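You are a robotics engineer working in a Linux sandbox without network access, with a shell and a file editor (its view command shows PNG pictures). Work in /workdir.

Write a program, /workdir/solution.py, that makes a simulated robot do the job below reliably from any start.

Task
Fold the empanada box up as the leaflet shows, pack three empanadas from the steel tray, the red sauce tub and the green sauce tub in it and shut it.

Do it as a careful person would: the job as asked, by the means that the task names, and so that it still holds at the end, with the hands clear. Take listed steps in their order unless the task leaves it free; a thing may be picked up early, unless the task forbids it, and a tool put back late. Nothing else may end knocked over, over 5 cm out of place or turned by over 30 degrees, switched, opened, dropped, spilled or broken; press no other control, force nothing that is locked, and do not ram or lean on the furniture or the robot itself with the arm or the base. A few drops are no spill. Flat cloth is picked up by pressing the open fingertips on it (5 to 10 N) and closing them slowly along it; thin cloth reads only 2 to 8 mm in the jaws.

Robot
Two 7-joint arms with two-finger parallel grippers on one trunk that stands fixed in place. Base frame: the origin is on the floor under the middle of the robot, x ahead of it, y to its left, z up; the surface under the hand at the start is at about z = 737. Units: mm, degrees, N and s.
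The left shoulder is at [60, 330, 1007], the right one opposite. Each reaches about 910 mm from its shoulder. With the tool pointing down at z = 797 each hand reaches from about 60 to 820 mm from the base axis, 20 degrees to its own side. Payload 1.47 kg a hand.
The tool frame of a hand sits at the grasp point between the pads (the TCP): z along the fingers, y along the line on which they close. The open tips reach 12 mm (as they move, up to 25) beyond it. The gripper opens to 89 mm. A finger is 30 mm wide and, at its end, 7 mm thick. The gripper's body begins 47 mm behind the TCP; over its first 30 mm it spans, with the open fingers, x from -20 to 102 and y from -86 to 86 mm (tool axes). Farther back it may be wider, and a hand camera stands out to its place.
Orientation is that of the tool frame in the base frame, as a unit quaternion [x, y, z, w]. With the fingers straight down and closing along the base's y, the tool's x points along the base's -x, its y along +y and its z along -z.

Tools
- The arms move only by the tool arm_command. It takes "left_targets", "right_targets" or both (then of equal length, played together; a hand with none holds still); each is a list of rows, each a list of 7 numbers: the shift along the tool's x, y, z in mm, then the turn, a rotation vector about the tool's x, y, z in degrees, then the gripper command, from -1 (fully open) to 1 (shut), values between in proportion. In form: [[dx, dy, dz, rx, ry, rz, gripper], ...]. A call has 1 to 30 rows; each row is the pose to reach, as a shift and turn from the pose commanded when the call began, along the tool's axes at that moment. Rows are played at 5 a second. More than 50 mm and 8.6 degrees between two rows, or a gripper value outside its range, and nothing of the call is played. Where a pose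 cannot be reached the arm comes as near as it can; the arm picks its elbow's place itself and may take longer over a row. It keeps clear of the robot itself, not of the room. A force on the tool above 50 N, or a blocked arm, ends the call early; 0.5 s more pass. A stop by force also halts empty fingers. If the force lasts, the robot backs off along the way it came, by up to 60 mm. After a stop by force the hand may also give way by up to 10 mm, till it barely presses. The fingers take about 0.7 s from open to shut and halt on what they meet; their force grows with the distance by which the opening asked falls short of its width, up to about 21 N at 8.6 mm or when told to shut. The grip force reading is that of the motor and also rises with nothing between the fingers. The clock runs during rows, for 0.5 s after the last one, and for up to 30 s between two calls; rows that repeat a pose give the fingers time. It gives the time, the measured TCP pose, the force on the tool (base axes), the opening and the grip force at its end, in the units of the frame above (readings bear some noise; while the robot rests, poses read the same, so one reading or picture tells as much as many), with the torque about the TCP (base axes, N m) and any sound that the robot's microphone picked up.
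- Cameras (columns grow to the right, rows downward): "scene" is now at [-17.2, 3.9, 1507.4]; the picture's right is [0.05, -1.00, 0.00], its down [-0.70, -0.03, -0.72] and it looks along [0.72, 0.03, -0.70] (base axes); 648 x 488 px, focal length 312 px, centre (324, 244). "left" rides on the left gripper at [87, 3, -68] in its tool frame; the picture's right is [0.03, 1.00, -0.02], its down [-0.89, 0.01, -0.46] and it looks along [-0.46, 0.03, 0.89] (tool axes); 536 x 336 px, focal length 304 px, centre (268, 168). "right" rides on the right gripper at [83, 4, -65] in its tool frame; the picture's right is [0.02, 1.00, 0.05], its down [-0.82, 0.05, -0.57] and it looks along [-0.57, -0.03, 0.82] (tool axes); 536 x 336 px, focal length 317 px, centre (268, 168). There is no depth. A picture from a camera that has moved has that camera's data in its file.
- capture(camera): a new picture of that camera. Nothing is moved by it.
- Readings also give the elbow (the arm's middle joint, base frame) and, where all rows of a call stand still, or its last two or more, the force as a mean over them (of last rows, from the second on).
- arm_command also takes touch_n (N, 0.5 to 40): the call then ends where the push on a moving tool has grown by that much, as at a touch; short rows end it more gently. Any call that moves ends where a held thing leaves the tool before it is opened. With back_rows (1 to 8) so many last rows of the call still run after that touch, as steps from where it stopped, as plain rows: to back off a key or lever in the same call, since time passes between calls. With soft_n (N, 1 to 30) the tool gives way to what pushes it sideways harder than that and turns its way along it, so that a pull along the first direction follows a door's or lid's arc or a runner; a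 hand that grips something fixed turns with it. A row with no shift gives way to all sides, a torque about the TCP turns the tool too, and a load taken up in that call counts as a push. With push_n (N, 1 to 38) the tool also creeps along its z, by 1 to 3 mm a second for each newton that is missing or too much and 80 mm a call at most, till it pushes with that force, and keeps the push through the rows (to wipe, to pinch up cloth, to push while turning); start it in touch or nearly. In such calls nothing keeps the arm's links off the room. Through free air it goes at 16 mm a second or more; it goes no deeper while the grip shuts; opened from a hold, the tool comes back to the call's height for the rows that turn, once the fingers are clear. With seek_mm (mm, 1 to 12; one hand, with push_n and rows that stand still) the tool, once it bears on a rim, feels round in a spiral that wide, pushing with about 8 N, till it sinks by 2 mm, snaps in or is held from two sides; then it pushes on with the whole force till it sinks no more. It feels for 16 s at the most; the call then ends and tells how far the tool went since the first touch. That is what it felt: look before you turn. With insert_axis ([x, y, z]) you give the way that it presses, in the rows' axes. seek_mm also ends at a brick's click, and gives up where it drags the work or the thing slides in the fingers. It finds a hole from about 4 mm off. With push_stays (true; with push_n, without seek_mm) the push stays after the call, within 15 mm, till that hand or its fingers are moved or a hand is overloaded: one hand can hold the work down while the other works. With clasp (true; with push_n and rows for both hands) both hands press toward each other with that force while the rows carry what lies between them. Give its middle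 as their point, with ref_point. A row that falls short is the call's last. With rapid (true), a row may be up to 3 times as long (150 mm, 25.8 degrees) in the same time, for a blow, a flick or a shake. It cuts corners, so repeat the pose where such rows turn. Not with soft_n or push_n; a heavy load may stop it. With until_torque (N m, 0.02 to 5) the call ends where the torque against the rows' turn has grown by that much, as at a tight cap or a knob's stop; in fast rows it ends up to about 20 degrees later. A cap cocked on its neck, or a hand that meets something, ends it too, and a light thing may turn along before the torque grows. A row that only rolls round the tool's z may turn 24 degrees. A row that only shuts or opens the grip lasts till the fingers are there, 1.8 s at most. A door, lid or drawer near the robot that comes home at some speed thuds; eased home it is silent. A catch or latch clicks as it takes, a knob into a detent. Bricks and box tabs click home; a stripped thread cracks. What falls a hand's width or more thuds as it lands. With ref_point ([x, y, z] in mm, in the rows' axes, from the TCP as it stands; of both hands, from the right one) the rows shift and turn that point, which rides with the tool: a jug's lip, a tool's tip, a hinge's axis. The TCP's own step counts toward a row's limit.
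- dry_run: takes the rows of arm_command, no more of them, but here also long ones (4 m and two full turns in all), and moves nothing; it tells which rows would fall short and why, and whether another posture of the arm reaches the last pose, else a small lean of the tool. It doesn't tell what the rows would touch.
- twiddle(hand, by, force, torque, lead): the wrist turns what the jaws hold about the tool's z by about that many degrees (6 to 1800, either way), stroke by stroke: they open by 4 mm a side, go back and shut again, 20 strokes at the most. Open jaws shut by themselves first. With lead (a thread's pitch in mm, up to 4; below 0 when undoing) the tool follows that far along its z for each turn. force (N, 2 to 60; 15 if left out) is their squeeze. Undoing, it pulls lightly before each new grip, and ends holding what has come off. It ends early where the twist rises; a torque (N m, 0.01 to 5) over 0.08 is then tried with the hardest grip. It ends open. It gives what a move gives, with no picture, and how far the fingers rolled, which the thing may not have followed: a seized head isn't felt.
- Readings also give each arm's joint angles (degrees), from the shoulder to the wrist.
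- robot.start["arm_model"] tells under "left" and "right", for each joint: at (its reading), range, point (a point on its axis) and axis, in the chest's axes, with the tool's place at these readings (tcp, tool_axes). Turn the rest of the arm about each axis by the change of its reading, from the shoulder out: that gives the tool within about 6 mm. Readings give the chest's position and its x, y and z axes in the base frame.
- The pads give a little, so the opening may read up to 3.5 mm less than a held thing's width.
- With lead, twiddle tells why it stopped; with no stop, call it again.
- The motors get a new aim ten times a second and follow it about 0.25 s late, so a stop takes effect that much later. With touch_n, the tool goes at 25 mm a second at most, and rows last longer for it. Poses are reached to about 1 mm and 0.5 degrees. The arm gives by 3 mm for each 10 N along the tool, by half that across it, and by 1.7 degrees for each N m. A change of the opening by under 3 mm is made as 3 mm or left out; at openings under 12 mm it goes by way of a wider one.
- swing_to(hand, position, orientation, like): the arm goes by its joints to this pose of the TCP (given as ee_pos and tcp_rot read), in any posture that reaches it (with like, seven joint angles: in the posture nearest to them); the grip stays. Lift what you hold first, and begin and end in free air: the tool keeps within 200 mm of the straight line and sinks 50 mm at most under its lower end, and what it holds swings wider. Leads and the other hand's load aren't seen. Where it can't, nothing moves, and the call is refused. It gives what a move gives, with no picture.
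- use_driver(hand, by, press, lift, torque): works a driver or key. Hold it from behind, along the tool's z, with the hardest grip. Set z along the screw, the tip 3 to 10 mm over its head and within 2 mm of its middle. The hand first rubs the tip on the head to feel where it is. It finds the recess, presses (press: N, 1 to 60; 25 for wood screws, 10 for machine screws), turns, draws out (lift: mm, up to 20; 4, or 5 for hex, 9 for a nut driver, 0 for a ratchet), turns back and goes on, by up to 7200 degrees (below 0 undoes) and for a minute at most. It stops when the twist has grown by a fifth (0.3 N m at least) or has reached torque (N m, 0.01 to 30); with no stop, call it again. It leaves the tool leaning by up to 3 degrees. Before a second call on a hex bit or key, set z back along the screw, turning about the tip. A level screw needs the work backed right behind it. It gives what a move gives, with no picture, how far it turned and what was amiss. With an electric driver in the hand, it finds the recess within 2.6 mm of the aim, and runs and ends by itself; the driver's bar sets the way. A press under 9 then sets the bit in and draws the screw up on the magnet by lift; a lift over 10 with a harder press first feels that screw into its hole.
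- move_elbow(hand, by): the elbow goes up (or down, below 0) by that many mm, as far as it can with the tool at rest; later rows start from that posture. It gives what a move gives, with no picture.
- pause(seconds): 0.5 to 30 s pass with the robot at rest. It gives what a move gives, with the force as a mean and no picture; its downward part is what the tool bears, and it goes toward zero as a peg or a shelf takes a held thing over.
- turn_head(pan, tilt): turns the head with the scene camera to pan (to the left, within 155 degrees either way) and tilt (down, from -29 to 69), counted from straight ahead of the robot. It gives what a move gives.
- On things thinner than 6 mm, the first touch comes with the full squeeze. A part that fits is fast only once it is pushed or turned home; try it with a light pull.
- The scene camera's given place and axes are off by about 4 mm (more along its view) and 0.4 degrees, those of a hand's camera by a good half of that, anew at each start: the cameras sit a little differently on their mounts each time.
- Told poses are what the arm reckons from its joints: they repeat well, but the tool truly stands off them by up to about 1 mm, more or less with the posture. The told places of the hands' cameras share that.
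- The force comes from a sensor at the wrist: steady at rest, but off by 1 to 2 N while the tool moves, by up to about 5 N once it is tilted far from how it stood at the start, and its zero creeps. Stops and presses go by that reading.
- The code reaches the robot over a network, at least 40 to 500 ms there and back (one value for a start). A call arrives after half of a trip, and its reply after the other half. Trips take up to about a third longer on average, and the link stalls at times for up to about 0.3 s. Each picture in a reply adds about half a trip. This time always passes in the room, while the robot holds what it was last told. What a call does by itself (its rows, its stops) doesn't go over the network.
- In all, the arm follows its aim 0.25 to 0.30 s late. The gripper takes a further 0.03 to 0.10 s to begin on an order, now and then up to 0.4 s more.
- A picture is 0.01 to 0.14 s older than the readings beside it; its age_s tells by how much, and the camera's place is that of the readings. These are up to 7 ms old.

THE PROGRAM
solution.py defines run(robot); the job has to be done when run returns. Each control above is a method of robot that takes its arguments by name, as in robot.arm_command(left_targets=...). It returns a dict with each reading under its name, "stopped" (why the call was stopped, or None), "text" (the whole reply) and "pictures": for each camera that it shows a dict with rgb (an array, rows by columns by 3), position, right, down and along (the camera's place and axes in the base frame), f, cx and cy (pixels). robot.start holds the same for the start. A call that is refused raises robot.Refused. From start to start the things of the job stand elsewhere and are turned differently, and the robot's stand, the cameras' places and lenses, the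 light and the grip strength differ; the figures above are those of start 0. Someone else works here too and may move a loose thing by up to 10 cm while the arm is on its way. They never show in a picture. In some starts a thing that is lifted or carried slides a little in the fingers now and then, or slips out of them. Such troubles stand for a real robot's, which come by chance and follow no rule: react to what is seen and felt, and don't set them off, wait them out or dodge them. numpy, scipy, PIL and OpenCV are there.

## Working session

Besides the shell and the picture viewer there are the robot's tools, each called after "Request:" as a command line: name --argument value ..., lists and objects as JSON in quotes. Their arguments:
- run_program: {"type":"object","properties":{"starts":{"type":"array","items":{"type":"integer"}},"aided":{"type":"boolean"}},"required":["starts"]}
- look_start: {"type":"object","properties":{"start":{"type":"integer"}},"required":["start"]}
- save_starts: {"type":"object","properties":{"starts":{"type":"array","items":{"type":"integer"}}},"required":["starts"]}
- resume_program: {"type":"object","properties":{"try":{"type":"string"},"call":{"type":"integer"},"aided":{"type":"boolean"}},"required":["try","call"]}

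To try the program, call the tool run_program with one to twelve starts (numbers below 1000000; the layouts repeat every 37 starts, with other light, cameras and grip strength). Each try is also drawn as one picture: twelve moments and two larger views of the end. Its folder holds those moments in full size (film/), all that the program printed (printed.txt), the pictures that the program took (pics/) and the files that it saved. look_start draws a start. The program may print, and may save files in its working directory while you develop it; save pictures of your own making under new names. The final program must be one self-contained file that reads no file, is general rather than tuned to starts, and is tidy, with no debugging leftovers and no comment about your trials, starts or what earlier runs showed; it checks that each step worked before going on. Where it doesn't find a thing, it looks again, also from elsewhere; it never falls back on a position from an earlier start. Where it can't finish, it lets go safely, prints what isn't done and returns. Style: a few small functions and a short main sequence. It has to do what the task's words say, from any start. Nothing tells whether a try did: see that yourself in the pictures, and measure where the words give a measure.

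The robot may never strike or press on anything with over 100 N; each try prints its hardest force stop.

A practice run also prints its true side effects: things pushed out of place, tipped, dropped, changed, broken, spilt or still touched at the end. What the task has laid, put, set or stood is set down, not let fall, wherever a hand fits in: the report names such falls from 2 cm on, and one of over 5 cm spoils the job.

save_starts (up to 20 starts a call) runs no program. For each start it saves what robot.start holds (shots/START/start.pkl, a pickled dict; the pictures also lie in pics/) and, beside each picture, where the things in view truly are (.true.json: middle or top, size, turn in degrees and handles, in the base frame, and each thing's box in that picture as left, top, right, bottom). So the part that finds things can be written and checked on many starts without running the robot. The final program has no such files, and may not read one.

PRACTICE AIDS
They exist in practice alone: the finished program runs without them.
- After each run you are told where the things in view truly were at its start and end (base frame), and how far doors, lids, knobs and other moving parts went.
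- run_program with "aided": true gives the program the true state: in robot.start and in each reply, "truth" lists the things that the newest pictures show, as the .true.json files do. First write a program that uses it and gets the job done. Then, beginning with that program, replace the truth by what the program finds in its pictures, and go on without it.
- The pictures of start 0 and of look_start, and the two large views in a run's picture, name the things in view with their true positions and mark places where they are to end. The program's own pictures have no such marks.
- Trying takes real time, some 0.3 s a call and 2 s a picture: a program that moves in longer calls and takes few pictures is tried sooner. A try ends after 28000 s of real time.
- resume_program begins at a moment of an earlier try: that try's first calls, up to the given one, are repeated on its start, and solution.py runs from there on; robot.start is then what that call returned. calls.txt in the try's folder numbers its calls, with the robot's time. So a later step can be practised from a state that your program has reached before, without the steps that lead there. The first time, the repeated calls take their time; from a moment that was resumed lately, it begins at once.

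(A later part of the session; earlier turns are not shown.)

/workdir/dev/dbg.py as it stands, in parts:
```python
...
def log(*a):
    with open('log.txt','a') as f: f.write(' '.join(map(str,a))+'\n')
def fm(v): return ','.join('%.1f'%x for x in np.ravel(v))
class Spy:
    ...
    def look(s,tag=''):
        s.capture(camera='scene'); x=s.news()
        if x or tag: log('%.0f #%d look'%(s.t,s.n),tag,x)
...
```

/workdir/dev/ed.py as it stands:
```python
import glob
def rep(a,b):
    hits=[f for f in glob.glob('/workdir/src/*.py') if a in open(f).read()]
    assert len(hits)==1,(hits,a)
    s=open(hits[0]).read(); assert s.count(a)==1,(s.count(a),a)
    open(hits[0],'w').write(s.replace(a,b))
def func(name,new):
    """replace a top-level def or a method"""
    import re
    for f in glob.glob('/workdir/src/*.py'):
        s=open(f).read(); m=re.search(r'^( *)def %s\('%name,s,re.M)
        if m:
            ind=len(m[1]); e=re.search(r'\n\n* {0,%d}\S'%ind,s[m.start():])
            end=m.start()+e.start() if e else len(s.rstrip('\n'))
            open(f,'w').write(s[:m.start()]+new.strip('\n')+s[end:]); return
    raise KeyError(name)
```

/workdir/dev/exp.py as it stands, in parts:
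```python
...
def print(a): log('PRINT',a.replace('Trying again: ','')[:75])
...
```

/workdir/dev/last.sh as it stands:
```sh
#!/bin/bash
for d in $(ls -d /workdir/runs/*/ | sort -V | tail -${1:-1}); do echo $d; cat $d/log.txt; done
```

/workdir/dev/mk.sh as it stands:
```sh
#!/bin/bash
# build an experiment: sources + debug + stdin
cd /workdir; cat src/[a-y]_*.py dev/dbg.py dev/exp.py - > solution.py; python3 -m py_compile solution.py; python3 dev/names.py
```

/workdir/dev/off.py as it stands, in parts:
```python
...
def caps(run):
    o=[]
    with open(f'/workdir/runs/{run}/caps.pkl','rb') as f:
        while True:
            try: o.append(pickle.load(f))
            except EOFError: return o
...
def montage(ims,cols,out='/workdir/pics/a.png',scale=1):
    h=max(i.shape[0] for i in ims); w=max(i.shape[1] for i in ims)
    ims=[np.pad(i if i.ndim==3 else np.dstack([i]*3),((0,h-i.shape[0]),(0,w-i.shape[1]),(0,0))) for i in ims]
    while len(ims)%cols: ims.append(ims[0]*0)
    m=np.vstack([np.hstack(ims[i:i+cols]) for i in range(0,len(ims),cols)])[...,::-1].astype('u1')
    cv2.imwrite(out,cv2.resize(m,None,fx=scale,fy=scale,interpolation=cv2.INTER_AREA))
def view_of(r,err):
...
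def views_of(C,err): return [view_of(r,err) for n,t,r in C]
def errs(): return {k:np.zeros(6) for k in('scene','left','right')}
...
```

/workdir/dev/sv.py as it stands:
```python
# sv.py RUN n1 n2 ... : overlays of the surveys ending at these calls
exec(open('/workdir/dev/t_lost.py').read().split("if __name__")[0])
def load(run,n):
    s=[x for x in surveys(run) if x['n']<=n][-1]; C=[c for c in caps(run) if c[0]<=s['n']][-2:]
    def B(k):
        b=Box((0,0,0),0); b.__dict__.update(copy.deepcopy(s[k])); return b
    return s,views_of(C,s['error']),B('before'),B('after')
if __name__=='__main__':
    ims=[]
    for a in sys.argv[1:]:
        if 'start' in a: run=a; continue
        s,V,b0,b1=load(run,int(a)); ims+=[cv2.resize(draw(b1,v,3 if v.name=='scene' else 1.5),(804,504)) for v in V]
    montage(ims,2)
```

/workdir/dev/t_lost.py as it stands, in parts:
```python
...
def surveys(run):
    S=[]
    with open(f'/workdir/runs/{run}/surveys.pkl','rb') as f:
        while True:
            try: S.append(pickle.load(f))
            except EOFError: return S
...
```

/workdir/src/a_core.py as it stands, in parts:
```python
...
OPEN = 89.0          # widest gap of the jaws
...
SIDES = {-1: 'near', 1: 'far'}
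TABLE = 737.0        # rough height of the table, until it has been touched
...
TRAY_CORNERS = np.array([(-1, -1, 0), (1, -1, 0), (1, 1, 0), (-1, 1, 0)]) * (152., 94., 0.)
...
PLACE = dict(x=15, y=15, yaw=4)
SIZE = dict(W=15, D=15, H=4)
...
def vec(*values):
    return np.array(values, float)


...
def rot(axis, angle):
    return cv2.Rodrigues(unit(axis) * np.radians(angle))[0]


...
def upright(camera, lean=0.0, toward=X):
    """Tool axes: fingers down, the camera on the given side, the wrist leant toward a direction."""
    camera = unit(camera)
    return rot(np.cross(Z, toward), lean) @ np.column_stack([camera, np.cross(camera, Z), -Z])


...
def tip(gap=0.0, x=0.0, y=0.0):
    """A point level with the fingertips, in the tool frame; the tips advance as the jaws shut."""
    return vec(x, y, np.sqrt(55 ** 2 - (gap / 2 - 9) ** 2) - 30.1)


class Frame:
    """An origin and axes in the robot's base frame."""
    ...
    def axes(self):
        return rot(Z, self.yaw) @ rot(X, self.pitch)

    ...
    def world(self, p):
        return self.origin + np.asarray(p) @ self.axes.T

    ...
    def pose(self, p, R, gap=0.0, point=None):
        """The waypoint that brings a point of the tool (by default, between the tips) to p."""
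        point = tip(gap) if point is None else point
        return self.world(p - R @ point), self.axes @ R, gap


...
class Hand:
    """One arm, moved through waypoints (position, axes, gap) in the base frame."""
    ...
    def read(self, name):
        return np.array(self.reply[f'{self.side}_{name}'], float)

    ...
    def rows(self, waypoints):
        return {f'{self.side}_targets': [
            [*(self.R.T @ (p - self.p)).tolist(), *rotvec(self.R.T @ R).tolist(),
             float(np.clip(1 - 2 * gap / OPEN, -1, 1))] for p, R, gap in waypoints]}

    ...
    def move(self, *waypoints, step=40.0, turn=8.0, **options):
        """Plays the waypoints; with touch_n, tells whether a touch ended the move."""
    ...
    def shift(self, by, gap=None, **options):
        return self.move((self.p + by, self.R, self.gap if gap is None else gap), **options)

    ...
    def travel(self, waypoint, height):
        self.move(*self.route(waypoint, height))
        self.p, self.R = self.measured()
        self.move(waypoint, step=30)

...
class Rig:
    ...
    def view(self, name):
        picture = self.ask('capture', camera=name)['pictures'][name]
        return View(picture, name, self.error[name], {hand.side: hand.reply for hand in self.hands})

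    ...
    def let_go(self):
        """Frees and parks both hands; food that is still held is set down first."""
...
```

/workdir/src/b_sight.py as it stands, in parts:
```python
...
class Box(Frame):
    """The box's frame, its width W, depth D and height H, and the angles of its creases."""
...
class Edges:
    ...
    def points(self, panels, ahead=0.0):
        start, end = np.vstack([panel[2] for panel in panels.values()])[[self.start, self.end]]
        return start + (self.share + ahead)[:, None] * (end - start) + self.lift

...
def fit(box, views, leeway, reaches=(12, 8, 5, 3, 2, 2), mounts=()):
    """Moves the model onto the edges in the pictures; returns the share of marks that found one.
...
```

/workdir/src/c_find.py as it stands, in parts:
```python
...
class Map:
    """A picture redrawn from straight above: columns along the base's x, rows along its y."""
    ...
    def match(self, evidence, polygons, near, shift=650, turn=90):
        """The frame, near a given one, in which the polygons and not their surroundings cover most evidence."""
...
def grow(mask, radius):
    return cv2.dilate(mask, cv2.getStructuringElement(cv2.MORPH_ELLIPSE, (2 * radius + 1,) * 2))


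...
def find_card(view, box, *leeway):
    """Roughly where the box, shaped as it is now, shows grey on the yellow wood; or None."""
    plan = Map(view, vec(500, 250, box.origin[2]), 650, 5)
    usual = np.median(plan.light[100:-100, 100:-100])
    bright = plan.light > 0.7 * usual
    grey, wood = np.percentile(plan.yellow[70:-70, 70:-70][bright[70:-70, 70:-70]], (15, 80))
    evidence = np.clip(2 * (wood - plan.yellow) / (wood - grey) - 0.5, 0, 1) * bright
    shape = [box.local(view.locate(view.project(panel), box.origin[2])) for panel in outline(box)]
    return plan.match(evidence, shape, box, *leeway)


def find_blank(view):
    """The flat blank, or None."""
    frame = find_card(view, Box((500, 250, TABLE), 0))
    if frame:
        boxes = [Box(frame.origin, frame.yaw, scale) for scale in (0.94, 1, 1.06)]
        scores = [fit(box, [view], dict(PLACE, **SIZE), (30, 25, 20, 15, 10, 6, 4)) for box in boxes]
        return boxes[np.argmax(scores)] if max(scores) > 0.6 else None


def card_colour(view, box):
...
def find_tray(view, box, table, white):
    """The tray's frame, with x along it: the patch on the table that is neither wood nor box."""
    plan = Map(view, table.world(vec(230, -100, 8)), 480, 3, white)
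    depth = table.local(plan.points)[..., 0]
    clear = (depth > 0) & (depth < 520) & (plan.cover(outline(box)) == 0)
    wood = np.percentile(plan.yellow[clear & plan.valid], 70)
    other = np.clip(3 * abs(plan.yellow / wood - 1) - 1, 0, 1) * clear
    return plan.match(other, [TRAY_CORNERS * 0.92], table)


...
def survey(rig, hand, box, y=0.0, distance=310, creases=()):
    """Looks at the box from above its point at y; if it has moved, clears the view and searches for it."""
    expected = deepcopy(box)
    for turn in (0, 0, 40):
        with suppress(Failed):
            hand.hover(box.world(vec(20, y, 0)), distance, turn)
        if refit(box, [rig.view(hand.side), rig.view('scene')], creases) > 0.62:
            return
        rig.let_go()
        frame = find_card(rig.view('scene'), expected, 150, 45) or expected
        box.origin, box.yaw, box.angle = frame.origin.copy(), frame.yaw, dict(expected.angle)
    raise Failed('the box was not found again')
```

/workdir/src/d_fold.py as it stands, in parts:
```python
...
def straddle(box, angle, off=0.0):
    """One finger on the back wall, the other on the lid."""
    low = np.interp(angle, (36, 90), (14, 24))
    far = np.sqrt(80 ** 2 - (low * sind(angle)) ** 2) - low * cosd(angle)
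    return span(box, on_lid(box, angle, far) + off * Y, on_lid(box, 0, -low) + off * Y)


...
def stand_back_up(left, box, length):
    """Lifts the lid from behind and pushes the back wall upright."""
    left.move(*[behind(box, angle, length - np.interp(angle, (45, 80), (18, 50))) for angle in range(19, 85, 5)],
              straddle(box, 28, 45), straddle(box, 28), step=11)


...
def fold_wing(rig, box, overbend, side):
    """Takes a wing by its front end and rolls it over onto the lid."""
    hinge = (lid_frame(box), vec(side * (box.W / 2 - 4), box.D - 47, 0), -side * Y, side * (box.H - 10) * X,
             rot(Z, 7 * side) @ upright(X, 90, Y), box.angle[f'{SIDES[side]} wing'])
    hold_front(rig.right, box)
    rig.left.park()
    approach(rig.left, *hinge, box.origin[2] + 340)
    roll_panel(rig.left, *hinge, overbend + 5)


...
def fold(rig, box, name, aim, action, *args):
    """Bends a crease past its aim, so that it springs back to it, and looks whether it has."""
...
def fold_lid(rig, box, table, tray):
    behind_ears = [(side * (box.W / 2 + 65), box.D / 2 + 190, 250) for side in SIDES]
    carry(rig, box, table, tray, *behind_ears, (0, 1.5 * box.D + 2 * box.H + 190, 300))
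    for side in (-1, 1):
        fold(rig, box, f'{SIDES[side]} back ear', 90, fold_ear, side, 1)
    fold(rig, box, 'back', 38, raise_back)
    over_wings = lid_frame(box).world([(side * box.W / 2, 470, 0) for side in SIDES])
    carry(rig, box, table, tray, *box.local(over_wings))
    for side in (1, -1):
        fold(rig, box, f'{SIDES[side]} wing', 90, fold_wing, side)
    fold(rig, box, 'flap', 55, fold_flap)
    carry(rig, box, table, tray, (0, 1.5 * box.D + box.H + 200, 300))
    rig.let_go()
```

```bash
cd /workdir && cat dev/off.py dev/t_lost.py dev/t_food.py; cat > /tmp/t.py <<'EOF'
exec(open('/workdir/dev/sv.py').read().split("if __name__=='__main__':\n    ims")[0])
C=caps('076_start17'); print([(c[0],list(c[2]['pictures'])) for c in C])
err={k:np.zeros(6) for k in('scene','left','right')}
ims=[]
for c in C[:2]:
    v=views_of([c],err)[0]
    fr=find_card(v,Box((500,250,TABLE),0)); print(fr and (fr.origin,fr.yaw))
    plan=Map(v,vec(500,250,TABLE),650,5)
    usual=np.median(plan.light[100:-100,100:-100]); bright=plan.light>.7*usual
    grey,wood=np.percentile(plan.yellow[70:-70,70:-70][bright[70:-70,70:-70]],(15,80)); print(usual,grey,wood)
    ev=np.clip(2*(wood-plan.yellow)/(wood-grey)-.5,0,1)*bright
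    if fr:
        for sc in(.94,1,1.06):
            b=Box(fr.origin,fr.yaw,sc); print(fit(b,[v],dict(PLACE,**SIZE),(30,25,20,15,10,6,4)),b.origin,b.yaw,b.W,b.D,b.H)
    ims+=[v.rgb.astype(np.uint8),cv2.resize(cv2.cvtColor((ev*255).astype(np.uint8),cv2.COLOR_GRAY2RGB),(648,488))]
montage(ims[:2],2)
EOF
python3 /tmp/t.py
```

```text
# offline helpers
import glob,pickle,sys,time
for f in sorted(glob.glob('/workdir/src/[a-y]_*.py')): exec(compile(open(f).read(),f,'exec'))
np.set_printoptions(precision=1,suppress=True,linewidth=220)
def caps(run):
    o=[]
    with open(f'/workdir/runs/{run}/caps.pkl','rb') as f:
        while True:
            try: o.append(pickle.load(f))
            except EOFError: return o
def tru(r): return {t['name'].replace('empanada box','').strip() or 'box':t for t in r.get('truth') or []}
def montage(ims,cols,out='/workdir/pics/a.png',scale=1):
    h=max(i.shape[0] for i in ims); w=max(i.shape[1] for i in ims)
    ims=[np.pad(i if i.ndim==3 else np.dstack([i]*3),((0,h-i.shape[0]),(0,w-i.shape[1]),(0,0))) for i in ims]
    while len(ims)%cols: ims.append(ims[0]*0)
    m=np.vstack([np.hstack(ims[i:i+cols]) for i in range(0,len(ims),cols)])[...,::-1].astype('u1')
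    cv2.imwrite(out,cv2.resize(m,None,fx=scale,fy=scale,interpolation=cv2.INTER_AREA))
def view_of(r,err):
    k=list(r['pictures'])[0]; p=r['pictures'][k]
    if 'left_ee_pos' not in r:
        r=dict(r)
        for h in SHOULDER:
            q,R=SHOULDER[h]*vec(1,1.8,1)+vec(260,0,110),upright(X)
            if h==k: side=unit(np.cross(Z,p['right'])*-1); side=unit(np.cross(Z,p['right'])); R=upright(side,20,-side); q=p['position']-R@vec(85,2,-67)
            r.update({h+'_ee_pos':q,h+'_tcp_rot':Rotation.from_matrix(R).as_quat(),h+'_finger_gap':89,h+'_elbow':SHOULDER[h]*vec(-1,1.31,1.25)})
    return View(p,k,err[k],dict(left=r,right=r))
def views_of(C,err): return [view_of(r,err) for n,t,r in C]
def errs(): return {k:np.zeros(6) for k in('scene','left','right')}
def draw(box,v,z=2,crop=True):
    im=cv2.resize(v.rgb,None,fx=z,fy=z,interpolation=cv2.INTER_CUBIC).clip(0,255).astype('u1'); e=Edges(box,v); P=box.panels()
    at=v.project(e.points(P)); f,a,w=e.search(P,2); m=abs(((at-f)*a).sum(1))
    for p,s,ww,mm in zip(at,e.seen,w,m):
        if s: cv2.circle(im,tuple(int(x) for x in (p*z-.5)*16),int(16*1.3),(0,160,0) if ww>.4 and mm<1.5 else (255,0,0),-1,cv2.LINE_AA,4)
    if crop and v.name=='scene':
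        c=(at.mean(0)*z).astype(int); x0=max(0,c[0]-int(134*z)); y0=max(0,c[1]-int(84*z)); im=im[y0:y0+int(168*z),x0:x0+int(268*z)]
    return im
exec(open('/workdir/dev/off.py').read())
import copy
def surveys(run):
    S=[]
    with open(f'/workdir/runs/{run}/surveys.pkl','rb') as f:
        while True:
            try: S.append(pickle.load(f))
            except EOFError: return S
if __name__=='__main__':
  ims=[]
  for run in ('067_start3','067_start5','067_start8'):
    s=surveys(run)[-1]; n,_,r=caps(run)[-1]; v=view_of(r,s['error'])
    box=Box((0,0,0),0); box.__dict__.update(copy.deepcopy(s['before']))
    t=tru(r)['box']; t0=time.time(); f=find_card(v,box)
    print(run,box.origin,box.yaw,box.angle['back'],'->',f and (f.origin,f.yaw),t['centre'],t['yaw'],time.time()-t0)
    ims.append(v.rgb)
  montage(ims,3)
exec(open('/workdir/dev/sv.py').read().split("if __name__=='__main__':\n    ims")[0])
def samples(runs):
    for run in runs:
        S=surveys(run); C=caps(run)
        first=min([s['n0'] for s in S if s['args'][:2]==(15,330)],default=1e9)
        for n,_,r in C:
            k=list(r['pictures'])[0]
            if n>first and k!='scene' and r.get('truth'):
                s=[x for x in S if x['n0']<=n][-1]
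                if s['args'][:2]!=(15,330): continue
                box=Box((0,0,0),0); box.__dict__.update(s['after'])
                yield run,n,view_of(r,s['error']),box,s['white'][k],r['truth']
def score(runs,kind='empanada'):
    bad=[]; E=[]; N=0
    for run,n,v,box,white,T in samples(runs):
        floor=v.locate(v.centre,box.origin[2]+3)
        found=find_empanadas(v,floor,white) if kind=='empanada' else list(find_tubs(v,floor,white))
        T=[t for t in T if kind in t['name'] and 'box' not in t['name']]
        for t in T:
            c=vec(*t['centre']); it=Item('tub',c-8*Z,t['yaw'],*t['size'][:2]); l=box.local(c); eye=box.local(v.camera()[0])
            inside=is_inside(box,it)
            if not v.shows(it.rim()).all() or l[2]>30 or inside!=(abs(eye[1])<box.D/2): continue
            N+=1; m=[f for f in found if distance(f,it)<12]
            if not m: bad.append((run,n,v,floor,white))
            else: E.append([*m[0].local(c)[:2],m[0].length-t['size'][0],m[0].width-t['size'][1],wrap(m[0].yaw-t['yaw'])*(kind=='empanada')])
        for f in found:
            if all(np.linalg.norm(f.origin[:2]-t['centre'][:2])>40 for t in T): print('FALSE',run,n,f.length,f.width)
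    E=np.array(E); print(kind,N,'missed',[(b[0][-2:],b[1]) for b in bad]); print('mean',E.mean(0),'sd',E.std(0),'max',abs(E).max(0))
    return bad
RUNS=['069_start8']+['070_start%d'%k for k in(1,3,4,6,7)]
[(8, ['scene']), (10, ['scene']), (12, ['scene']), (21, ['scene'])]
(array([920., 295., 737.]), np.int64(30))
215.7164 0.043222750350832936 0.2360409587621689
0.358123251713484 [911.4 288.9 737. ] 29.16597751739272 187.7019756654742 164.6246588179328 58.51899573465911
0.3261951729652465 [909.5 287.1 737. ] 28.286319883943825 195.88096144024158 183.64354930622733 52.97385103518484
0.3273167366570712 [911.8 305.8 737. ] 28.795690558744855 204.64229454231057 191.99207274115025 58.87402082099539
(array([925., 285., 737.]), np.int64(30))
217.07266 0.043278643861413 0.23476041853427887
0.36694467438264455 [918.3 267.8 737. ] 28.064948708930867 191.16306482758003 179.32590414967277 54.84337599609117
0.3108872385688739 [928.4 273.3 737. ] 26.79059459588577 218.72814756698142 182.42320631892323 54.897020778341556
0.3417516728118378 [923.6 282.9 737. ] 29.0753328049727 219.19597924547745 214.7180916967906 51.60935566156385
```

View /workdir/pics/a.png

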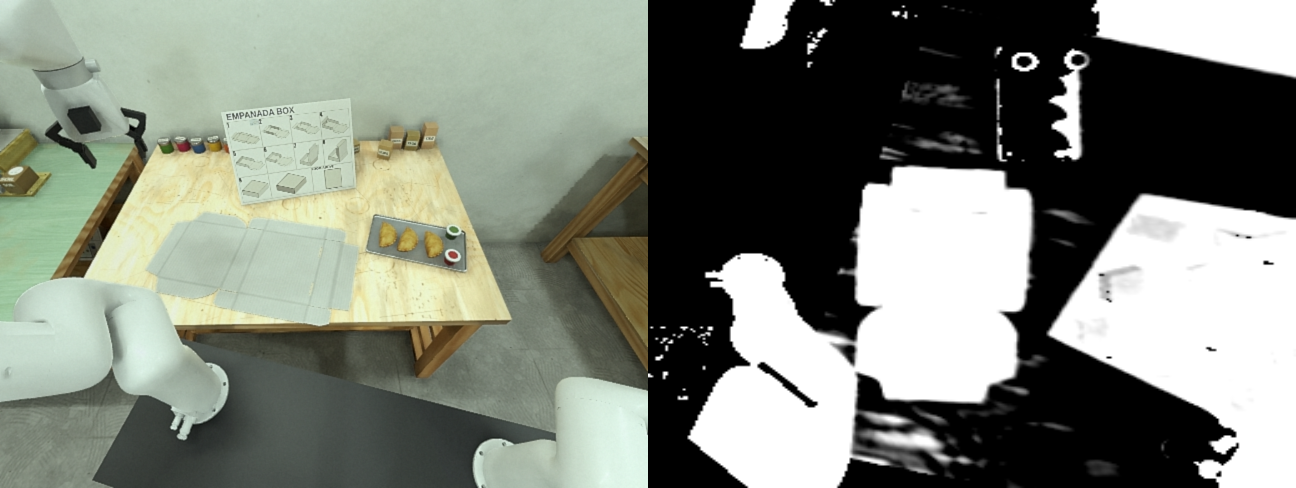

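```bash
cd /workdir && cat > /tmp/e.py <<'EOF'
exec(open('dev/ed.py').read())
func('match','''    def matches(self, evidence, polygons, near, shift=650, turn=90):
        """Frames near a given one, best first, in which the polygons and not their surroundings cover the evidence."""
        size = int(np.linalg.norm(np.vstack(polygons), axis=1).max() / self.step) + 6
        yaws, scores = near.yaw + np.arange(-turn, turn, 3.0), []
        for yaw in yaws:
            inside = np.zeros((2 * size + 1,) * 2, np.float32)
            for corners in polygons:
                cv2.fillPoly(inside, [np.round(corners @ rot(Z, yaw)[:2].T / self.step + size).astype(np.int32)], 1)
            around = grow(inside, 20 // self.step) - inside
            scores.append(cv2.filter2D(evidence, -1, inside / inside.sum() - around / around.sum()))
        scores = np.array(scores) * (np.linalg.norm(self.points - near.origin, axis=2) < shift)
        while scores.max() > 0.35:
            k, row, column = np.unravel_index(scores.argmax(), scores.shape)
            yield Frame(self.points[row, column], yaws[k])
            scores *= np.linalg.norm(self.points - self.points[row, column], axis=2) > 150
''')
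rep('''    """Roughly where the box, shaped as it is now, shows grey on the yellow wood; or None."""''','''    """Rough places where something shaped as the box is now shows grey on the yellow wood."""''')
rep("return plan.match(evidence, shape, box, *leeway)","return plan.matches(evidence, shape, box, *leeway)")
func('find_blank','''def find_blank(view):
    """The flat blank, or None."""
    for frame in find_card(view, Box((500, 250, TABLE), 0)):
        boxes = [Box(frame.origin, frame.yaw, scale) for scale in (0.94, 1, 1.06)]
        scores = [fit(box, [view], dict(PLACE, **SIZE), (30, 25, 20, 15, 10, 6, 4)) for box in boxes]
        if max(scores) > 0.6:
            return boxes[np.argmax(scores)]
    return None
''')
rep("return plan.match(other, [TRAY_CORNERS * 0.92], table)","return next(plan.matches(other, [TRAY_CORNERS * 0.92], table), None)")
rep("frame = find_card(rig.view('scene'), expected, 150, 45) or expected","frame = next(find_card(rig.view('scene'), expected, 150, 45), expected)")
EOF
python3 /tmp/e.py; cat > /tmp/t.py <<'EOF'
exec(open('/workdir/dev/sv.py').read().split("if __name__=='__main__':\n    ims")[0])
for c in caps('076_start17')[:3]:
    t0=time.time(); v=view_of(c[2],errs()); b=find_blank(v); print(b.origin,b.yaw,b.W,b.D,b.H,fit(b,[v],dict(PLACE,**SIZE),(4,)),time.time()-t0)
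for run in ['076_start%d'%k for k in (12,14,15,16,18,20,21,22,23)]+['075_start%d'%k for k in (37,39,40,42,47)]:
    o=[]
    for s in surveys(run):
        if s['args'][1:2]==(460,) and s['after']['angle']['far wing']>20:
            a=s['after']['angle']; T=s['truth']
            o.append('#%d '%s['n']+' '.join('%.0f/%s'%(a[n],round(T[t]['now']) if t in T else '?') for n,t in(('far wing','right lid wing'),('near wing','left lid wing'))))
    print(run[-2:],'%d %d %d'%tuple(s['after'][k] for k in 'WDH'),' | '.join(o))
EOF
python3 /tmp/t.py
```

```text
[439.  259.9 737. ] 2.9471075556226567 235.77434085780152 206.913506244436 53.707291503627225 0.9899798876389208 0.8591437339782715
[439.7 258.7 737. ] 3.021031059105792 235.6647347725826 206.599754698613 53.58900624437071 0.9937364206434062 0.7380826473236084
[439.2 261.4 737. ] 2.7988641302023156 236.46064534240008 207.4476367303239 53.8813467853821 0.9968829781668527 0.7130794525146484
12 211 189 55 #235 90/? 0/? | #251 89/? 85/? | #272 88/? 85/88
14 229 184 49 #233 84/? 0/? | #249 83/? 0/? | #265 83/? 82/? | #281 83/? 83/? | #302 85/? 87/85
15 193 198 48 #231 83/? 0/? | #247 85/? 0/? | #263 85/? 87/? | #284 84/? 88/84
16 231 204 51 #232 87/? 0/? | #248 86/? 90/? | #269 87/? 90/88 | #279 87/? 90/?
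18 201 188 58 #248 90/? 0/? | #264 89/? 89/? | #285 90/? 91/? | #295 90/? 89/90
20 207 188 55 #231 91/? 0/? | #247 91/? 86/? | #268 91/? 91/89
21 199 202 48 #229 86/? 0/? | #245 86/? 89/? | #266 86/? 89/86
22 218 189 52 #219 86/? 0/? | #235 85/? 83/? | #251 86/? 85/? | #272 86/? 85/88 | #282 85/? 86/88
23 200 197 54 #232 88/? 0/? | #248 88/? 90/? | #269 87/? 91/88
37 210 191 56 #232 86/? 0/? | #248 87/? 88/? | #269 87/? 90/90
39 192 192 58 #219 88/? 0/? | #235 88/? 92/? | #256 88/? 93/? | #266 88/? 93/?
40 231 196 56 #227 89/? 0/? | #243 89/? 90/? | #264 90/? 91/90 | #274 89/? 91/?
42 231 175 48 #234 86/? 0/? | #250 86/? 88/? | #271 86/? 89/86 | #281 85/? 88/?
47 233 184 57 #243 91/? 0/? | #259 91/? 88/? | #280 90/? 90/90 | #290 91/? 90/?
```

```bash
cd /workdir && cat dev/res.py; sed -n 452,478p runs/076_start14/calls.txt | tr '\n' ';' | sed 's/ s arm_command//g'; ls runs/076_start14/film
```

```text
# usage: res.py RUN CALL < body ; builds solution.py that restores the state of that survey
import sys,pickle,subprocess,numpy as np,textwrap,re
exec(open('/workdir/dev/off.py').read())
run,call=sys.argv[1],int(sys.argv[2]); S=[]
with open(f'/workdir/runs/{run}/surveys.pkl','rb') as f:
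    while True:
        try: S.append(pickle.load(f))
        except EOFError: break
s=[x for x in S if x['n']<=call][-1]; s.pop('truth'); s.pop('args')
code=f'''
def main(robot,rig):
    s=pickle.loads({pickle.dumps(s)!r})
    box=Box((0,0,0),0); box.__dict__.update(s['after']); rig.error.update(s['error']); rig.white=s['white']; robot.ref=box; robot.n=robot.__dict__.get('n',0)+{call}
    for h,(a,b,c,d) in zip(rig.hands,s['holds']): h.holds,h.gap,h.lens,h.squint=a,b,c,d
    left,right=rig.hands; WORLD.update(s.get('world',{{}})); table,tray=[Frame(*WORLD[k]) if k in WORLD else None for k in('table','tray')]
'''+textwrap.indent(sys.stdin.read(),'    ')
subprocess.run('/workdir/dev/mk.sh',input=code,text=True)
452 999.9;453 1001.8;454 1004.6;455 1005.6;456 1006.0 s capture;457 1006.4 s capture;458 1008.0;459 1009.0;460 1009.3 s capture;461 1010.8;462 1011.9 s swing_to;463 1016.1;464 1017.7 s swing_to;465 1022.3;466 1024.6;467 1026.1;468 1028.9;469 1031.2;470 1036.0;471 1040.8;472 1042.9;473 1046.7;474 1048.2;475 1051.6;476 1052.9;477 1054.1;478 1056.0;00_0s.png
01_107s.png
02_184s.png
03_393s.png
04_539s.png
05_727s.png
06_866s.png
07_1089s.png
08_1163s.png
09_1255s.png
10_1291s.png
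11_1321s.png
```

```bash
cd /workdir && python3 dev/res.py 076_start14 470 <<'EOF'
robot.verbose=True
lid=box.D-6
right.hover
stand_back_up(left, box, box.H + lid); robot.look('up')
for a in (42,51,57,63,72):
    left.move(*[straddle(box, x) for x in range(a-9 if a in(51,72) else a-12 if a==42 else a-3, a+1, 3)]); robot.look(str(a))
robot.verbose=False
right.shift(-50 * box.axes[:, 1])
for x in (-110,110):
    right.travel(box.pose(vec(x,-box.D/2-60,box.H+10),upright(Y,60,-Y),OPEN),box.origin[2]+130); robot.capture(camera='right')
EOF
```

```text
(no output)
```

Request:
resume_program --try "076_start14" --call 470 --aided true

```text
start 14: the program ran to its end; ended at 1075 s after 24 calls; force stops 0; side effects: eb box lid is still touched; picture: runs/077_start14/film.png
truly, at the start (base frame, mm): empanada box middle [463.0, 44.0, 744.0], turned 20.0 degrees; empanada middle [504.0, -318.0, 761.0], turned -108.0 degrees; empanada box inside top [463.0, 45.0, 745.0], turned 20.0 degrees; empanada middle [561.0, -390.0, 761.0], turned -125.0 degrees; empanada middle [439.0, -283.0, 761.0], turned -121.0 degrees; sauce tub middle [373.0, -239.0, 761.0], turned -168.0 degrees; sauce tub middle [352.0, -328.0, 761.0], turned 146.0 degrees; empanada box front wall middle [504.0, -66.0, 744.0], turned to -0.0 degrees (shut 90.0, open 0.0); empanada box wall top middle [514.0, -92.0, 744.0], turned to -0.0 degrees (shut 90.0, open 0.0); empanada box left side middle [332.0, -5.0, 744.0], turned to 0.0 degrees (shut 90.0, open 0.0); empanada box back wall middle [422.0, 154.0, 744.0], turned to -0.0 degrees (shut 90.0, open 0.0); empanada box right side middle [595.0, 93.0, 744.0], turned to 0.0 degrees (shut 90.0, open 0.0); empanada box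 inner wall middle [523.0, -117.0, 744.0], turned to -0.0 degrees (shut 90.0, open 0.0); empanada box left front ear middle [375.0, -118.0, 744.0], turned to -0.0 degrees (shut 90.0, open 0.0); steel tray middle [470.0, -324.0, 749.0], turned -117.0 degrees; empanada box right front ear middle [637.0, -21.0, 744.0], turned to -0.0 degrees (shut 90.0, open 0.0)
truly, at the end (base frame, mm): empanada box middle [427.0, 63.0, 744.0], turned -9.0 degrees; empanada middle [498.0, 33.0, 759.0], turned 80.0 degrees; empanada box inside top [427.0, 64.0, 745.0], turned -9.0 degrees; empanada middle [355.0, 56.0, 759.0], turned -100.0 degrees; empanada middle [436.0, 116.0, 759.0], turned 166.0 degrees; sauce tub middle [405.0, 16.0, 759.0], turned -89.0 degrees; sauce tub middle [442.0, 57.0, 759.0], turned -133.0 degrees; empanada box back wall middle [441.0, 154.0, 769.0], turned to 90.6 degrees (shut 90.0, open 0.0); empanada box lid middle [433.0, 100.0, 864.0], turned to 37.3 degrees (shut 90.0, open 0.0); empanada box right back ear middle [528.0, 135.0, 769.0], turned to 95.8 degrees (shut 90.0, open 0.0); empanada box left back ear middle [353.0, 163.0, 769.0], turned to 95.7 degrees (shut 90.0, open 0.0); empanada box wall top middle [413.0, -26.0, 794.0], turned to 86.1 degrees (shut 90.0, open 0.0); empanada box front wall middle [413.0, -29.0, 769.0], turned to 89.5 degrees (shut 90.0, open 0.0); empanada box inner wall middle [414.0, -23.0, 770.0], turned to 93.0 degrees (shut 90.0, open 0.0); empanada box left lid wing middle [316.0, 100.0, 855.0], turned to 79.4 degrees (shut 90.0, open 0.0); empanada box right side middle [541.0, 45.0, 769.0], turned to 90.0 degrees (shut 90.0, open 0.0)
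truly, parts that move: empanada box front wall turns from 90 (shut) to 0 (open) degrees: -0 at the start, -10.8 to 90.5 on the way, 89.5 at the end; empanada box wall top turns from 90 (shut) to 0 (open) degrees: -0 at the start, -4.8 to 97.8 on the way, 86.1 at the end; empanada box left side turns from 90 (shut) to 0 (open) degrees: 0 at the start, 0 to 149.8 on the way, 89 at the end; empanada box back wall turns from 90 (shut) to 0 (open) degrees: -0 at the start, -0.8 to 90.6 on the way, 90.6 at the end; empanada box right side turns from 90 (shut) to 0 (open) degrees: 0 at the start, 0 to 144.2 on the way, 90 at the end; empanada box inner wall turns from 90 (shut) to 0 (open) degrees: -0 at the start, -4.1 to 105.3 on the way, 93 at the end; empanada box left front ear turns from 90 (shut) to 0 (open) degrees: -0 at the start, -27.7 to 147.4 on the way, 89.6 at the end; empanada box right front ear turns from 90 (shut) to 0 (open) degrees: -0 at the start, -3.5 to 145.3 on the way, 89.6 at the end
```

```bash
cd /workdir && dev/last.sh 1 | cut -c1-200
```

```text
/workdir/runs/077_start14/
1043 #474 l 0.6,277.0,143.5 F 1.4,0.0,-0.8 g0  box(428,75,744)y-8 t0 fw=90 iw=93 lfe=90 llw=85 ls=90 l=33 lf=54 rfe=90 rlw=87 rs=90 wt=86
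1048 #475 l -0.6,133.6,166.8 F 1.7,0.0,-1.0 g16  l=39
1052 #476 l 0.4,92.0,81.0 F 2.7,1.3,-0.4 g80  bw=87 lbe=90 l=40 rbe=90
1052 #477 look up 
1054 #478 l 0.8,84.6,81.5 F 0.4,6.0,6.1 g81  box(429,73,744)y-8 t0 llw=84
1054 #479 look 42 
1057 #480 l 2.0,81.5,84.3 F -2.2,9.2,20.2 g85  bw=89 llw=80 ls=89
1057 #481 look 51 l=39
1059 #482 l 1.0,75.7,75.4 F 2.0,2.5,4.8 g83  bw=90 l=38
1059 #483 look 57 
1061 #484 l 1.1,72.0,72.9 F 1.9,2.3,4.4 g83  
1061 #485 look 63 
1064 #486 l 2.7,71.5,72.4 F -2.9,10.9,16.2 g82  bw=91 box(429,72,744)y-9 t0 lbe=91 rbe=91
1064 #487 look 72 lbe=93 rbe=93
pinches
```

```bash
cd /workdir && cat > /tmp/e.py <<'EOF'
exec(open('dev/ed.py').read())
rep("-side * Y, side * (box.H - 10) * X,","-side * Y, side * 47 * X,")
rep("fold(rig, box, f'{SIDES[side]} wing', 90, fold_wing, side)","fold(rig, box, f'{SIDES[side]} wing', 92, fold_wing, side)")
EOF
python3 /tmp/e.py; python3 - <<'EOF'
exec(open('/workdir/dev/sv.py').read().split("if __name__=='__main__':\n    ims")[0])
for r in('076_start14','076_start19','076_start13'): print([(s['n'],s['args'][:2]) for s in surveys(r) if s['n']<240][-6 if '14' in r else 0:][:6])
EOF
```

```text
[(168, (200, 460)), (179, (60, 340)), (190, (60, 340)), (209, (200, 460)), (217, (200, 460)), (233, (200, 460))]
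[(49, (-40,)), (62, (-90,)), (80, (-70, 310)), (91, (-90,)), (108, (-70, 310)), (119, (-90,))]
[(50, (-40,)), (62, (-90,)), (76, (-70, 310)), (95, (-70, 310)), (106, (-70, 310)), (128, (-70, 310))]
```

```bash
cd /workdir && python3 dev/res.py 076_start14 217 <<'EOF'
_d=Hand.dwell
def dwell(s):
    _d(s); robot.look('F'+fm(s.read('wrist_force')))
Hand.dwell=dwell
for side in (1, -1):
    fold(rig, box, f'{SIDES[side]} wing', 92, fold_wing, side); robot.look(fm([box.angle['far wing'],box.angle['near wing']]))
fold(rig, box, 'flap', 55, fold_flap)
rig.let_go(); robot.look()
EOF
```

```text
(no output)
```

Request:
resume_program --try "076_start14" --call 217 --aided true

```text
start 14: the program ran to its end; ended at 716 s after 87 calls; force stops 0; side effects: none; picture: runs/078_start14/film.png
truly, at the start (base frame, mm): empanada box middle [463.0, 44.0, 744.0], turned 20.0 degrees; empanada middle [504.0, -318.0, 761.0], turned -108.0 degrees; empanada box inside top [463.0, 45.0, 745.0], turned 20.0 degrees; empanada middle [561.0, -390.0, 761.0], turned -125.0 degrees; empanada middle [439.0, -283.0, 761.0], turned -121.0 degrees; sauce tub middle [373.0, -239.0, 761.0], turned -168.0 degrees; sauce tub middle [352.0, -328.0, 761.0], turned 146.0 degrees; empanada box front wall middle [504.0, -66.0, 744.0], turned to -0.0 degrees (shut 90.0, open 0.0); empanada box wall top middle [514.0, -92.0, 744.0], turned to -0.0 degrees (shut 90.0, open 0.0); empanada box left side middle [332.0, -5.0, 744.0], turned to 0.0 degrees (shut 90.0, open 0.0); empanada box back wall middle [422.0, 154.0, 744.0], turned to -0.0 degrees (shut 90.0, open 0.0); empanada box right side middle [595.0, 93.0, 744.0], turned to 0.0 degrees (shut 90.0, open 0.0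); empanada box inner wall middle [523.0, -117.0, 744.0], turned to -0.0 degrees (shut 90.0, open 0.0); empanada box left front ear middle [375.0, -118.0, 744.0], turned to -0.0 degrees (shut 90.0, open 0.0); steel tray middle [470.0, -324.0, 749.0], turned -117.0 degrees; empanada box right front ear middle [637.0, -21.0, 744.0], turned to -0.0 degrees (shut 90.0, open 0.0)
truly, at the end (base frame, mm): empanada box middle [428.0, 75.0, 744.0], turned -8.0 degrees; empanada middle [504.0, -318.0, 761.0], turned -108.0 degrees; empanada box inside top [428.0, 76.0, 745.0], turned -8.0 degrees; empanada middle [561.0, -390.0, 761.0], turned -125.0 degrees; empanada middle [439.0, -283.0, 761.0], turned -121.0 degrees; sauce tub middle [373.0, -239.0, 761.0], turned -168.0 degrees; sauce tub middle [352.0, -328.0, 761.0], turned 146.0 degrees; empanada box lid flap middle [452.0, 244.0, 962.0], turned to 54.9 degrees (shut 90.0, open 0.0); empanada box left lid wing middle [337.0, 229.0, 870.0], turned to 89.7 degrees (shut 90.0, open 0.0); empanada box lid middle [450.0, 231.0, 861.0], turned to 33.4 degrees (shut 90.0, open 0.0); steel tray middle [470.0, -324.0, 749.0], turned -117.0 degrees
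truly, parts that move: empanada box front wall turns from 90 (shut) to 0 (open) degrees: -0 at the start, -10.8 to 90.5 on the way, 89.5 at the end; empanada box wall top turns from 90 (shut) to 0 (open) degrees: -0 at the start, -4.8 to 97.8 on the way, 86.2 at the end; empanada box left side turns from 90 (shut) to 0 (open) degrees: 0 at the start, 0 to 149.8 on the way, 90.3 at the end; empanada box back wall turns from 90 (shut) to 0 (open) degrees: -0 at the start, -0.8 to 90.5 on the way, 39.4 at the end; empanada box right side turns from 90 (shut) to 0 (open) degrees: 0 at the start, 0 to 144.2 on the way, 90.1 at the end; empanada box inner wall turns from 90 (shut) to 0 (open) degrees: -0 at the start, -4.1 to 105.3 on the way, 93 at the end; empanada box left front ear turns from 90 (shut) to 0 (open) degrees: -0 at the start, -27.7 to 147.4 on the way, 89.6 at the end; empanada box right front ear turns from 90 (shut) to 0 (open) degrees: -0 at the start, -3.5 to 145.3 on the way, 89.6 at the end
```

```bash
cd /workdir && dev/last.sh 1 | cut -c1-200; cat dev/dry.py | head -30
```

```text
/workdir/runs/078_start14/
540 #230 look F3.0,-0.1,-0.5 bw=42 box(427,75,744)y-9 t0 fw=90 iw=94 lbe=89 lfe=90 ls=91 l=32 lf=-56 rbe=90 rfe=90 rlw=151 rs=90 wt=87
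552 #237 survey q0.94 at(427,75,-8) err(-1.1,0.2,0.5) back=41/42
552 #238 look 86.8,0.0 box(427,75,744)y-8 t0 lf=-31
585 #248 look F-2.6,1.5,1.1 box(430,74,744)y-9 t0 llw=148 l=34 lf=-57
597 #255 survey q0.93 at(427,75,-8) err(-1.2,0.5,0.4) back=41/43
629 #265 look F-2.7,0.8,0.3 bw=43 box(429,74,744)y-9 t0 llw=150 lf=-58
641 #272 survey q0.92 at(427,75,-8) err(-1.2,0.6,0.4) back=41/42
641 #273 look 86.2,86.8 bw=42 box(427,75,744)y-8 t0 lf=-32
685 #288 look F0.9,0.7,1.5 bw=36 box(429,74,745)y-9 t1 iw=93 llw=90 ls=90 l=41 lf=94 rlw=90 wt=86
695 #295 survey q0.91 at(428,75,-8) err(-1.1,0.1,0.1) back=38/39
716 #304 look  bw=39 box(428,75,744)y-8 t0 l=33 lf=55
pinches 1.9 1.9 1.9 1.9 1.9
import pickle,re,glob,collections
o=pickle.load(open(sorted(glob.glob('/workdir/runs/*/dry.pkl'))[-1],'rb'))
xs,ys,yaws=[sorted({k[i] for k in o}) for i in range(3)]; ops=list(dict.fromkeys(k[3:] for k in o)); why=collections.Counter()
def c(t):
    t,n=t
    if 'every' in t: return '.'
    w=re.search(r'row \d+: ([^;]*);',t); w=w[1] if w else t; why[w]+=1
    return 'S' if 'stretch' in w else 'J' if 'joint' in w else 'C'
print('x\\y',ys,'yaw',yaws)
for op in ops:
    print('%-8s %3d'%op,' | '.join('%d: '%x+' '.join(''.join(c(o[(x,y,a)+op]) for a in yaws) for y in ys) for x in xs))
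print(why)
```

```bash
cd /workdir && python3 dev/res.py 076_start19 64 <<'EOF'
import collections
why=collections.Counter()
def ok(x,y,lean,gap,roll=20):
    R=rot(X,roll)@upright(Y,lean,-X); f=Frame((x,y,box.origin[2]),box.yaw)
    w=f.pose(12*R[:,2]+vec(-10,0,0),R,gap,tip(gap,0,-gap/2))
    t=robot.dry_run(**right.rows([(w[0]+60*Z,*w[1:]),w]))['text']
    if 'every' in t: return '.'
    why[re.sub(r'[\d.]+','',t)[:170]]+=1; return 'X'
log('table',table.origin,table.yaw,'hook',box.world(vec(-box.W/2-box.H+3,30-box.D/2,0)),box.W,box.D,box.H)
for lean,gap in((18,70),(10,70),(3,70),(18,50),(10,50)):
    log(lean,gap,' | '.join('%d '%y+''.join(ok(x,y,lean,gap) for x in(170,180,190,200,210,220)) for y in(180,240,290,330)))
log(why)
EOF
```

```text
(no output)
```

Request:
resume_program --try "076_start19" --call 64

```text
start 19: the program ran to its end; ended at 180 s after 123 calls; force stops 0; side effects: eb box is still touched; picture: runs/079_start19/film.png
truly, at the start (base frame, mm): empanada box middle [400.0, 228.0, 738.0], turned -4.0 degrees; empanada middle [372.0, -198.0, 756.0], turned 91.0 degrees; empanada box inside top [400.0, 229.0, 739.0], turned -4.0 degrees; empanada middle [303.0, -181.0, 756.0], turned 107.0 degrees; empanada middle [440.0, -194.0, 756.0], turned 97.0 degrees; sauce tub middle [513.0, -206.0, 757.0], turned 139.0 degrees; sauce tub middle [502.0, -125.0, 757.0], turned 49.0 degrees; empanada box front wall middle [392.0, 108.0, 738.0], turned to -0.0 degrees (shut 90.0, open 0.0); empanada box wall top middle [389.0, 77.0, 738.0], turned to -0.0 degrees (shut 90.0, open 0.0); empanada box right front ear middle [534.0, 99.0, 738.0], turned to -0.0 degrees (shut 90.0, open 0.0); empanada box inner wall middle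 [387.0, 46.0, 738.0], turned to -0.0 degrees (shut 90.0, open 0.0); empanada box right side middle [543.0, 218.0, 738.0], turned to 0.0 degrees (shut 90.0, open 0.0); steel tray middle [402.0, -195.0, 743.0], turned 95.0 degrees; empanada box left front ear middle [249.0, 119.0, 738.0], turned to -0.0 degrees (shut 90.0, open 0.0); empanada box left side middle [257.0, 238.0, 738.0], turned to 0.0 degrees (shut 90.0, open 0.0); empanada box back wall middle [409.0, 348.0, 738.0], turned to -0.0 degrees (shut 90.0, open 0.0)
truly, at the end (base frame, mm): empanada box middle [369.0, 353.0, 738.0], turned -2.0 degrees; empanada middle [372.0, -198.0, 756.0], turned 91.0 degrees; empanada box inside top [369.0, 354.0, 739.0], turned -2.0 degrees; empanada middle [303.0, -181.0, 756.0], turned 107.0 degrees; empanada middle [440.0, -194.0, 756.0], turned 97.0 degrees; empanada box left front ear middle [222.0, 239.0, 739.0], turned to 0.0 degrees (shut 90.0, open 0.0); empanada box back wall middle [374.0, 473.0, 738.0], turned to 0.0 degrees (shut 90.0, open 0.0); empanada box left side middle [226.0, 359.0, 739.0], turned to 0.0 degrees (shut 90.0, open 0.0); empanada box right side middle [512.0, 348.0, 738.0], turned to 0.0 degrees (shut 90.0, open 0.0); empanada box right back ear middle [516.0, 465.0, 738.0], turned to 0.0 degrees (shut 90.0, open 0.0); empanada box front wall middle [364.0, 233.0, 738.0], turned to -0.0 degrees (shut 90.0, open 0.0); empanada box left back ear middle [231.0, 476.0, 739.0], turned to 0.0 degrees (shut 90.0, open 0.0); empanada box wall top middle [363.0, 202.0, 739.0], turned to 0.1 degrees (shut 90.0, open 0.0); empanada box lid middle [378.0, 590.0, 738.0], turned to -0.0 degrees (shut 90.0, open 0.0); empanada box inner wall middle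 [362.0, 170.0, 739.0], turned to -0.0 degrees (shut 90.0, open 0.0); empanada box right front ear middle [507.0, 228.0, 739.0], turned to 0.0 degrees (shut 90.0, open 0.0)
truly, parts that move: empanada box front wall turns from 90 (shut) to 0 (open) degrees: -0 at the start, -0 to -0 on the way, -0 at the end; empanada box wall top turns from 90 (shut) to 0 (open) degrees: -0 at the start, -0 to 0.1 on the way, 0.1 at the end; empanada box right front ear turns from 90 (shut) to 0 (open) degrees: -0 at the start, -0 to -0 on the way, 0 at the end; empanada box inner wall turns from 90 (shut) to 0 (open) degrees: -0 at the start, -0 to -0 on the way, -0 at the end; empanada box right side turns from 90 (shut) to 0 (open) degrees: 0 at the start, 0 to 0 on the way, 0 at the end; empanada box left front ear turns from 90 (shut) to 0 (open) degrees: -0 at the start, -0 to -0 on the way, 0 at the end; empanada box left side turns from 90 (shut) to 0 (open) degrees: 0 at the start, 0 to 0 on the way, 0 at the end; empanada box back wall turns from 90 (shut) to 0 (open) degrees: -0 at the start, -0 to -0 on the way, 0 at the end
```

```bash
cd /workdir && dev/last.sh 1 | cut -c1-600; for r in runs/07[56]_*; do head -1 $r/log.txt | grep -o '^box.*' || grep '^box' $r/log.txt; done
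```

```text
/workdir/runs/079_start19/
table [209.    0.  737.3] -8.881784197001252e-14 hook [197.2 299.2 737.3] 227.6221350955597 180.81191244465262 58.16313471474982
18 70 180 XXX... | 240 XXX... | 290 XXX... | 330 XXXXX.
10 70 180 XX.... | 240 XX.... | 290 XX.... | 330 XXXX..
3 70 180 XX.... | 240 XX.... | 290 XX.... | 330 XXX...
18 50 180 XXXX.. | 240 XXXX.. | 290 XXXX.. | 330 XXXXXX
10 50 180 XXX... | 240 XXX... | 290 XXX... | 330 XXXXX.
Counter({"right hand would fall short: row  (row : the arm would meet the robot's body; short by  mm and  degrees; no clear posture reaches the last pose from here)": 32, "right hand would fall short: row ,  (row : the arm would meet the robot's body; short by  mm and  degrees; no clear posture reaches the last pose from here)": 16, "right hand would fall short: row  (row : the arm would meet the robot's body; short by  mm and  degrees; no clear posture reaches the last pose from here; it does with th": 11, "right hand would fall short: row ,  (row : the arm would meet the robot's body; short 
pinches
box 210.3 191.3 56.0 z736.2 table 366.0 11.4 tray 620.2,-175.6,744.2 -12.60000000000013
box 192.8 192.2 58.3 z730.4 table 341.0 10.8 tray 537.7,-136.1,738.4 22.79999999999987
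box 231.3 196.9 56.1 z733.6 table 350.0 -13.0 tray 521.6,-164.2,741.6 -97.00000000000004
box 231.1 175.9 48.5 z733.1 table 292.0 11.6 tray 495.4,5.3,741.1 -39.400000000000134
box 225.6 179.3 54.8 z731.8 table 236.0 1.0 tray 452.7,-84.0,739.8 33.99999999999991
box 233.5 184.5 57.6 z734.4 table 352.0 -9.4 tray 559.6,-247.2,742.4 -81.40000000000006
box 211.2 189.1 55.5 z737.6 table 266.0 9.4 tray 512.2,-94.1,745.6 12.399999999999878
box 226.5 201.0 51.2 z731.9 table 391.0 9.6 tray 580.5,-144.2,739.9 -50.40000000000012
box 229.9 184.0 49.5 z743.1 table 286.0 -8.6 tray 474.5,-325.3,751.1 -26.60000000000006
box 193.0 198.9 48.3 z732.4 table 273.0 -10.0 tray 473.1,-249.4,740.4 1.9999999999999467
box 231.3 204.5 51.8 z735.8 table 228.0 -1.4 tray 461.5,-189.6,743.8 4.599999999999916
box 201.8 188.2 58.9 z743.0 table 310.0 14.6 tray 602.8,-134.8,751.0 101.59999999999985
box 227.6 180.8 58.2 z737.3 table 209.0 -0.0 tray 406.0,-196.0,745.3 2.999999999999911
box 207.9 188.4 55.9 z733.2 table 301.0 -2.2 tray 458.0,-261.8,741.2 51.79999999999992
box 199.2 203.0 48.7 z745.2 table 353.0 -4.0 tray 530.5,-154.8,753.2 31.999999999999925
box 218.2 189.4 52.7 z737.6 table 226.0 -0.8 tray 442.6,-229.2,745.6 -0.800000000000086
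box 201.0 197.2 54.9 z737.0 table 257.0 -12.8 tray 477.1,-112.5,745.0 -9.800000000000043
```

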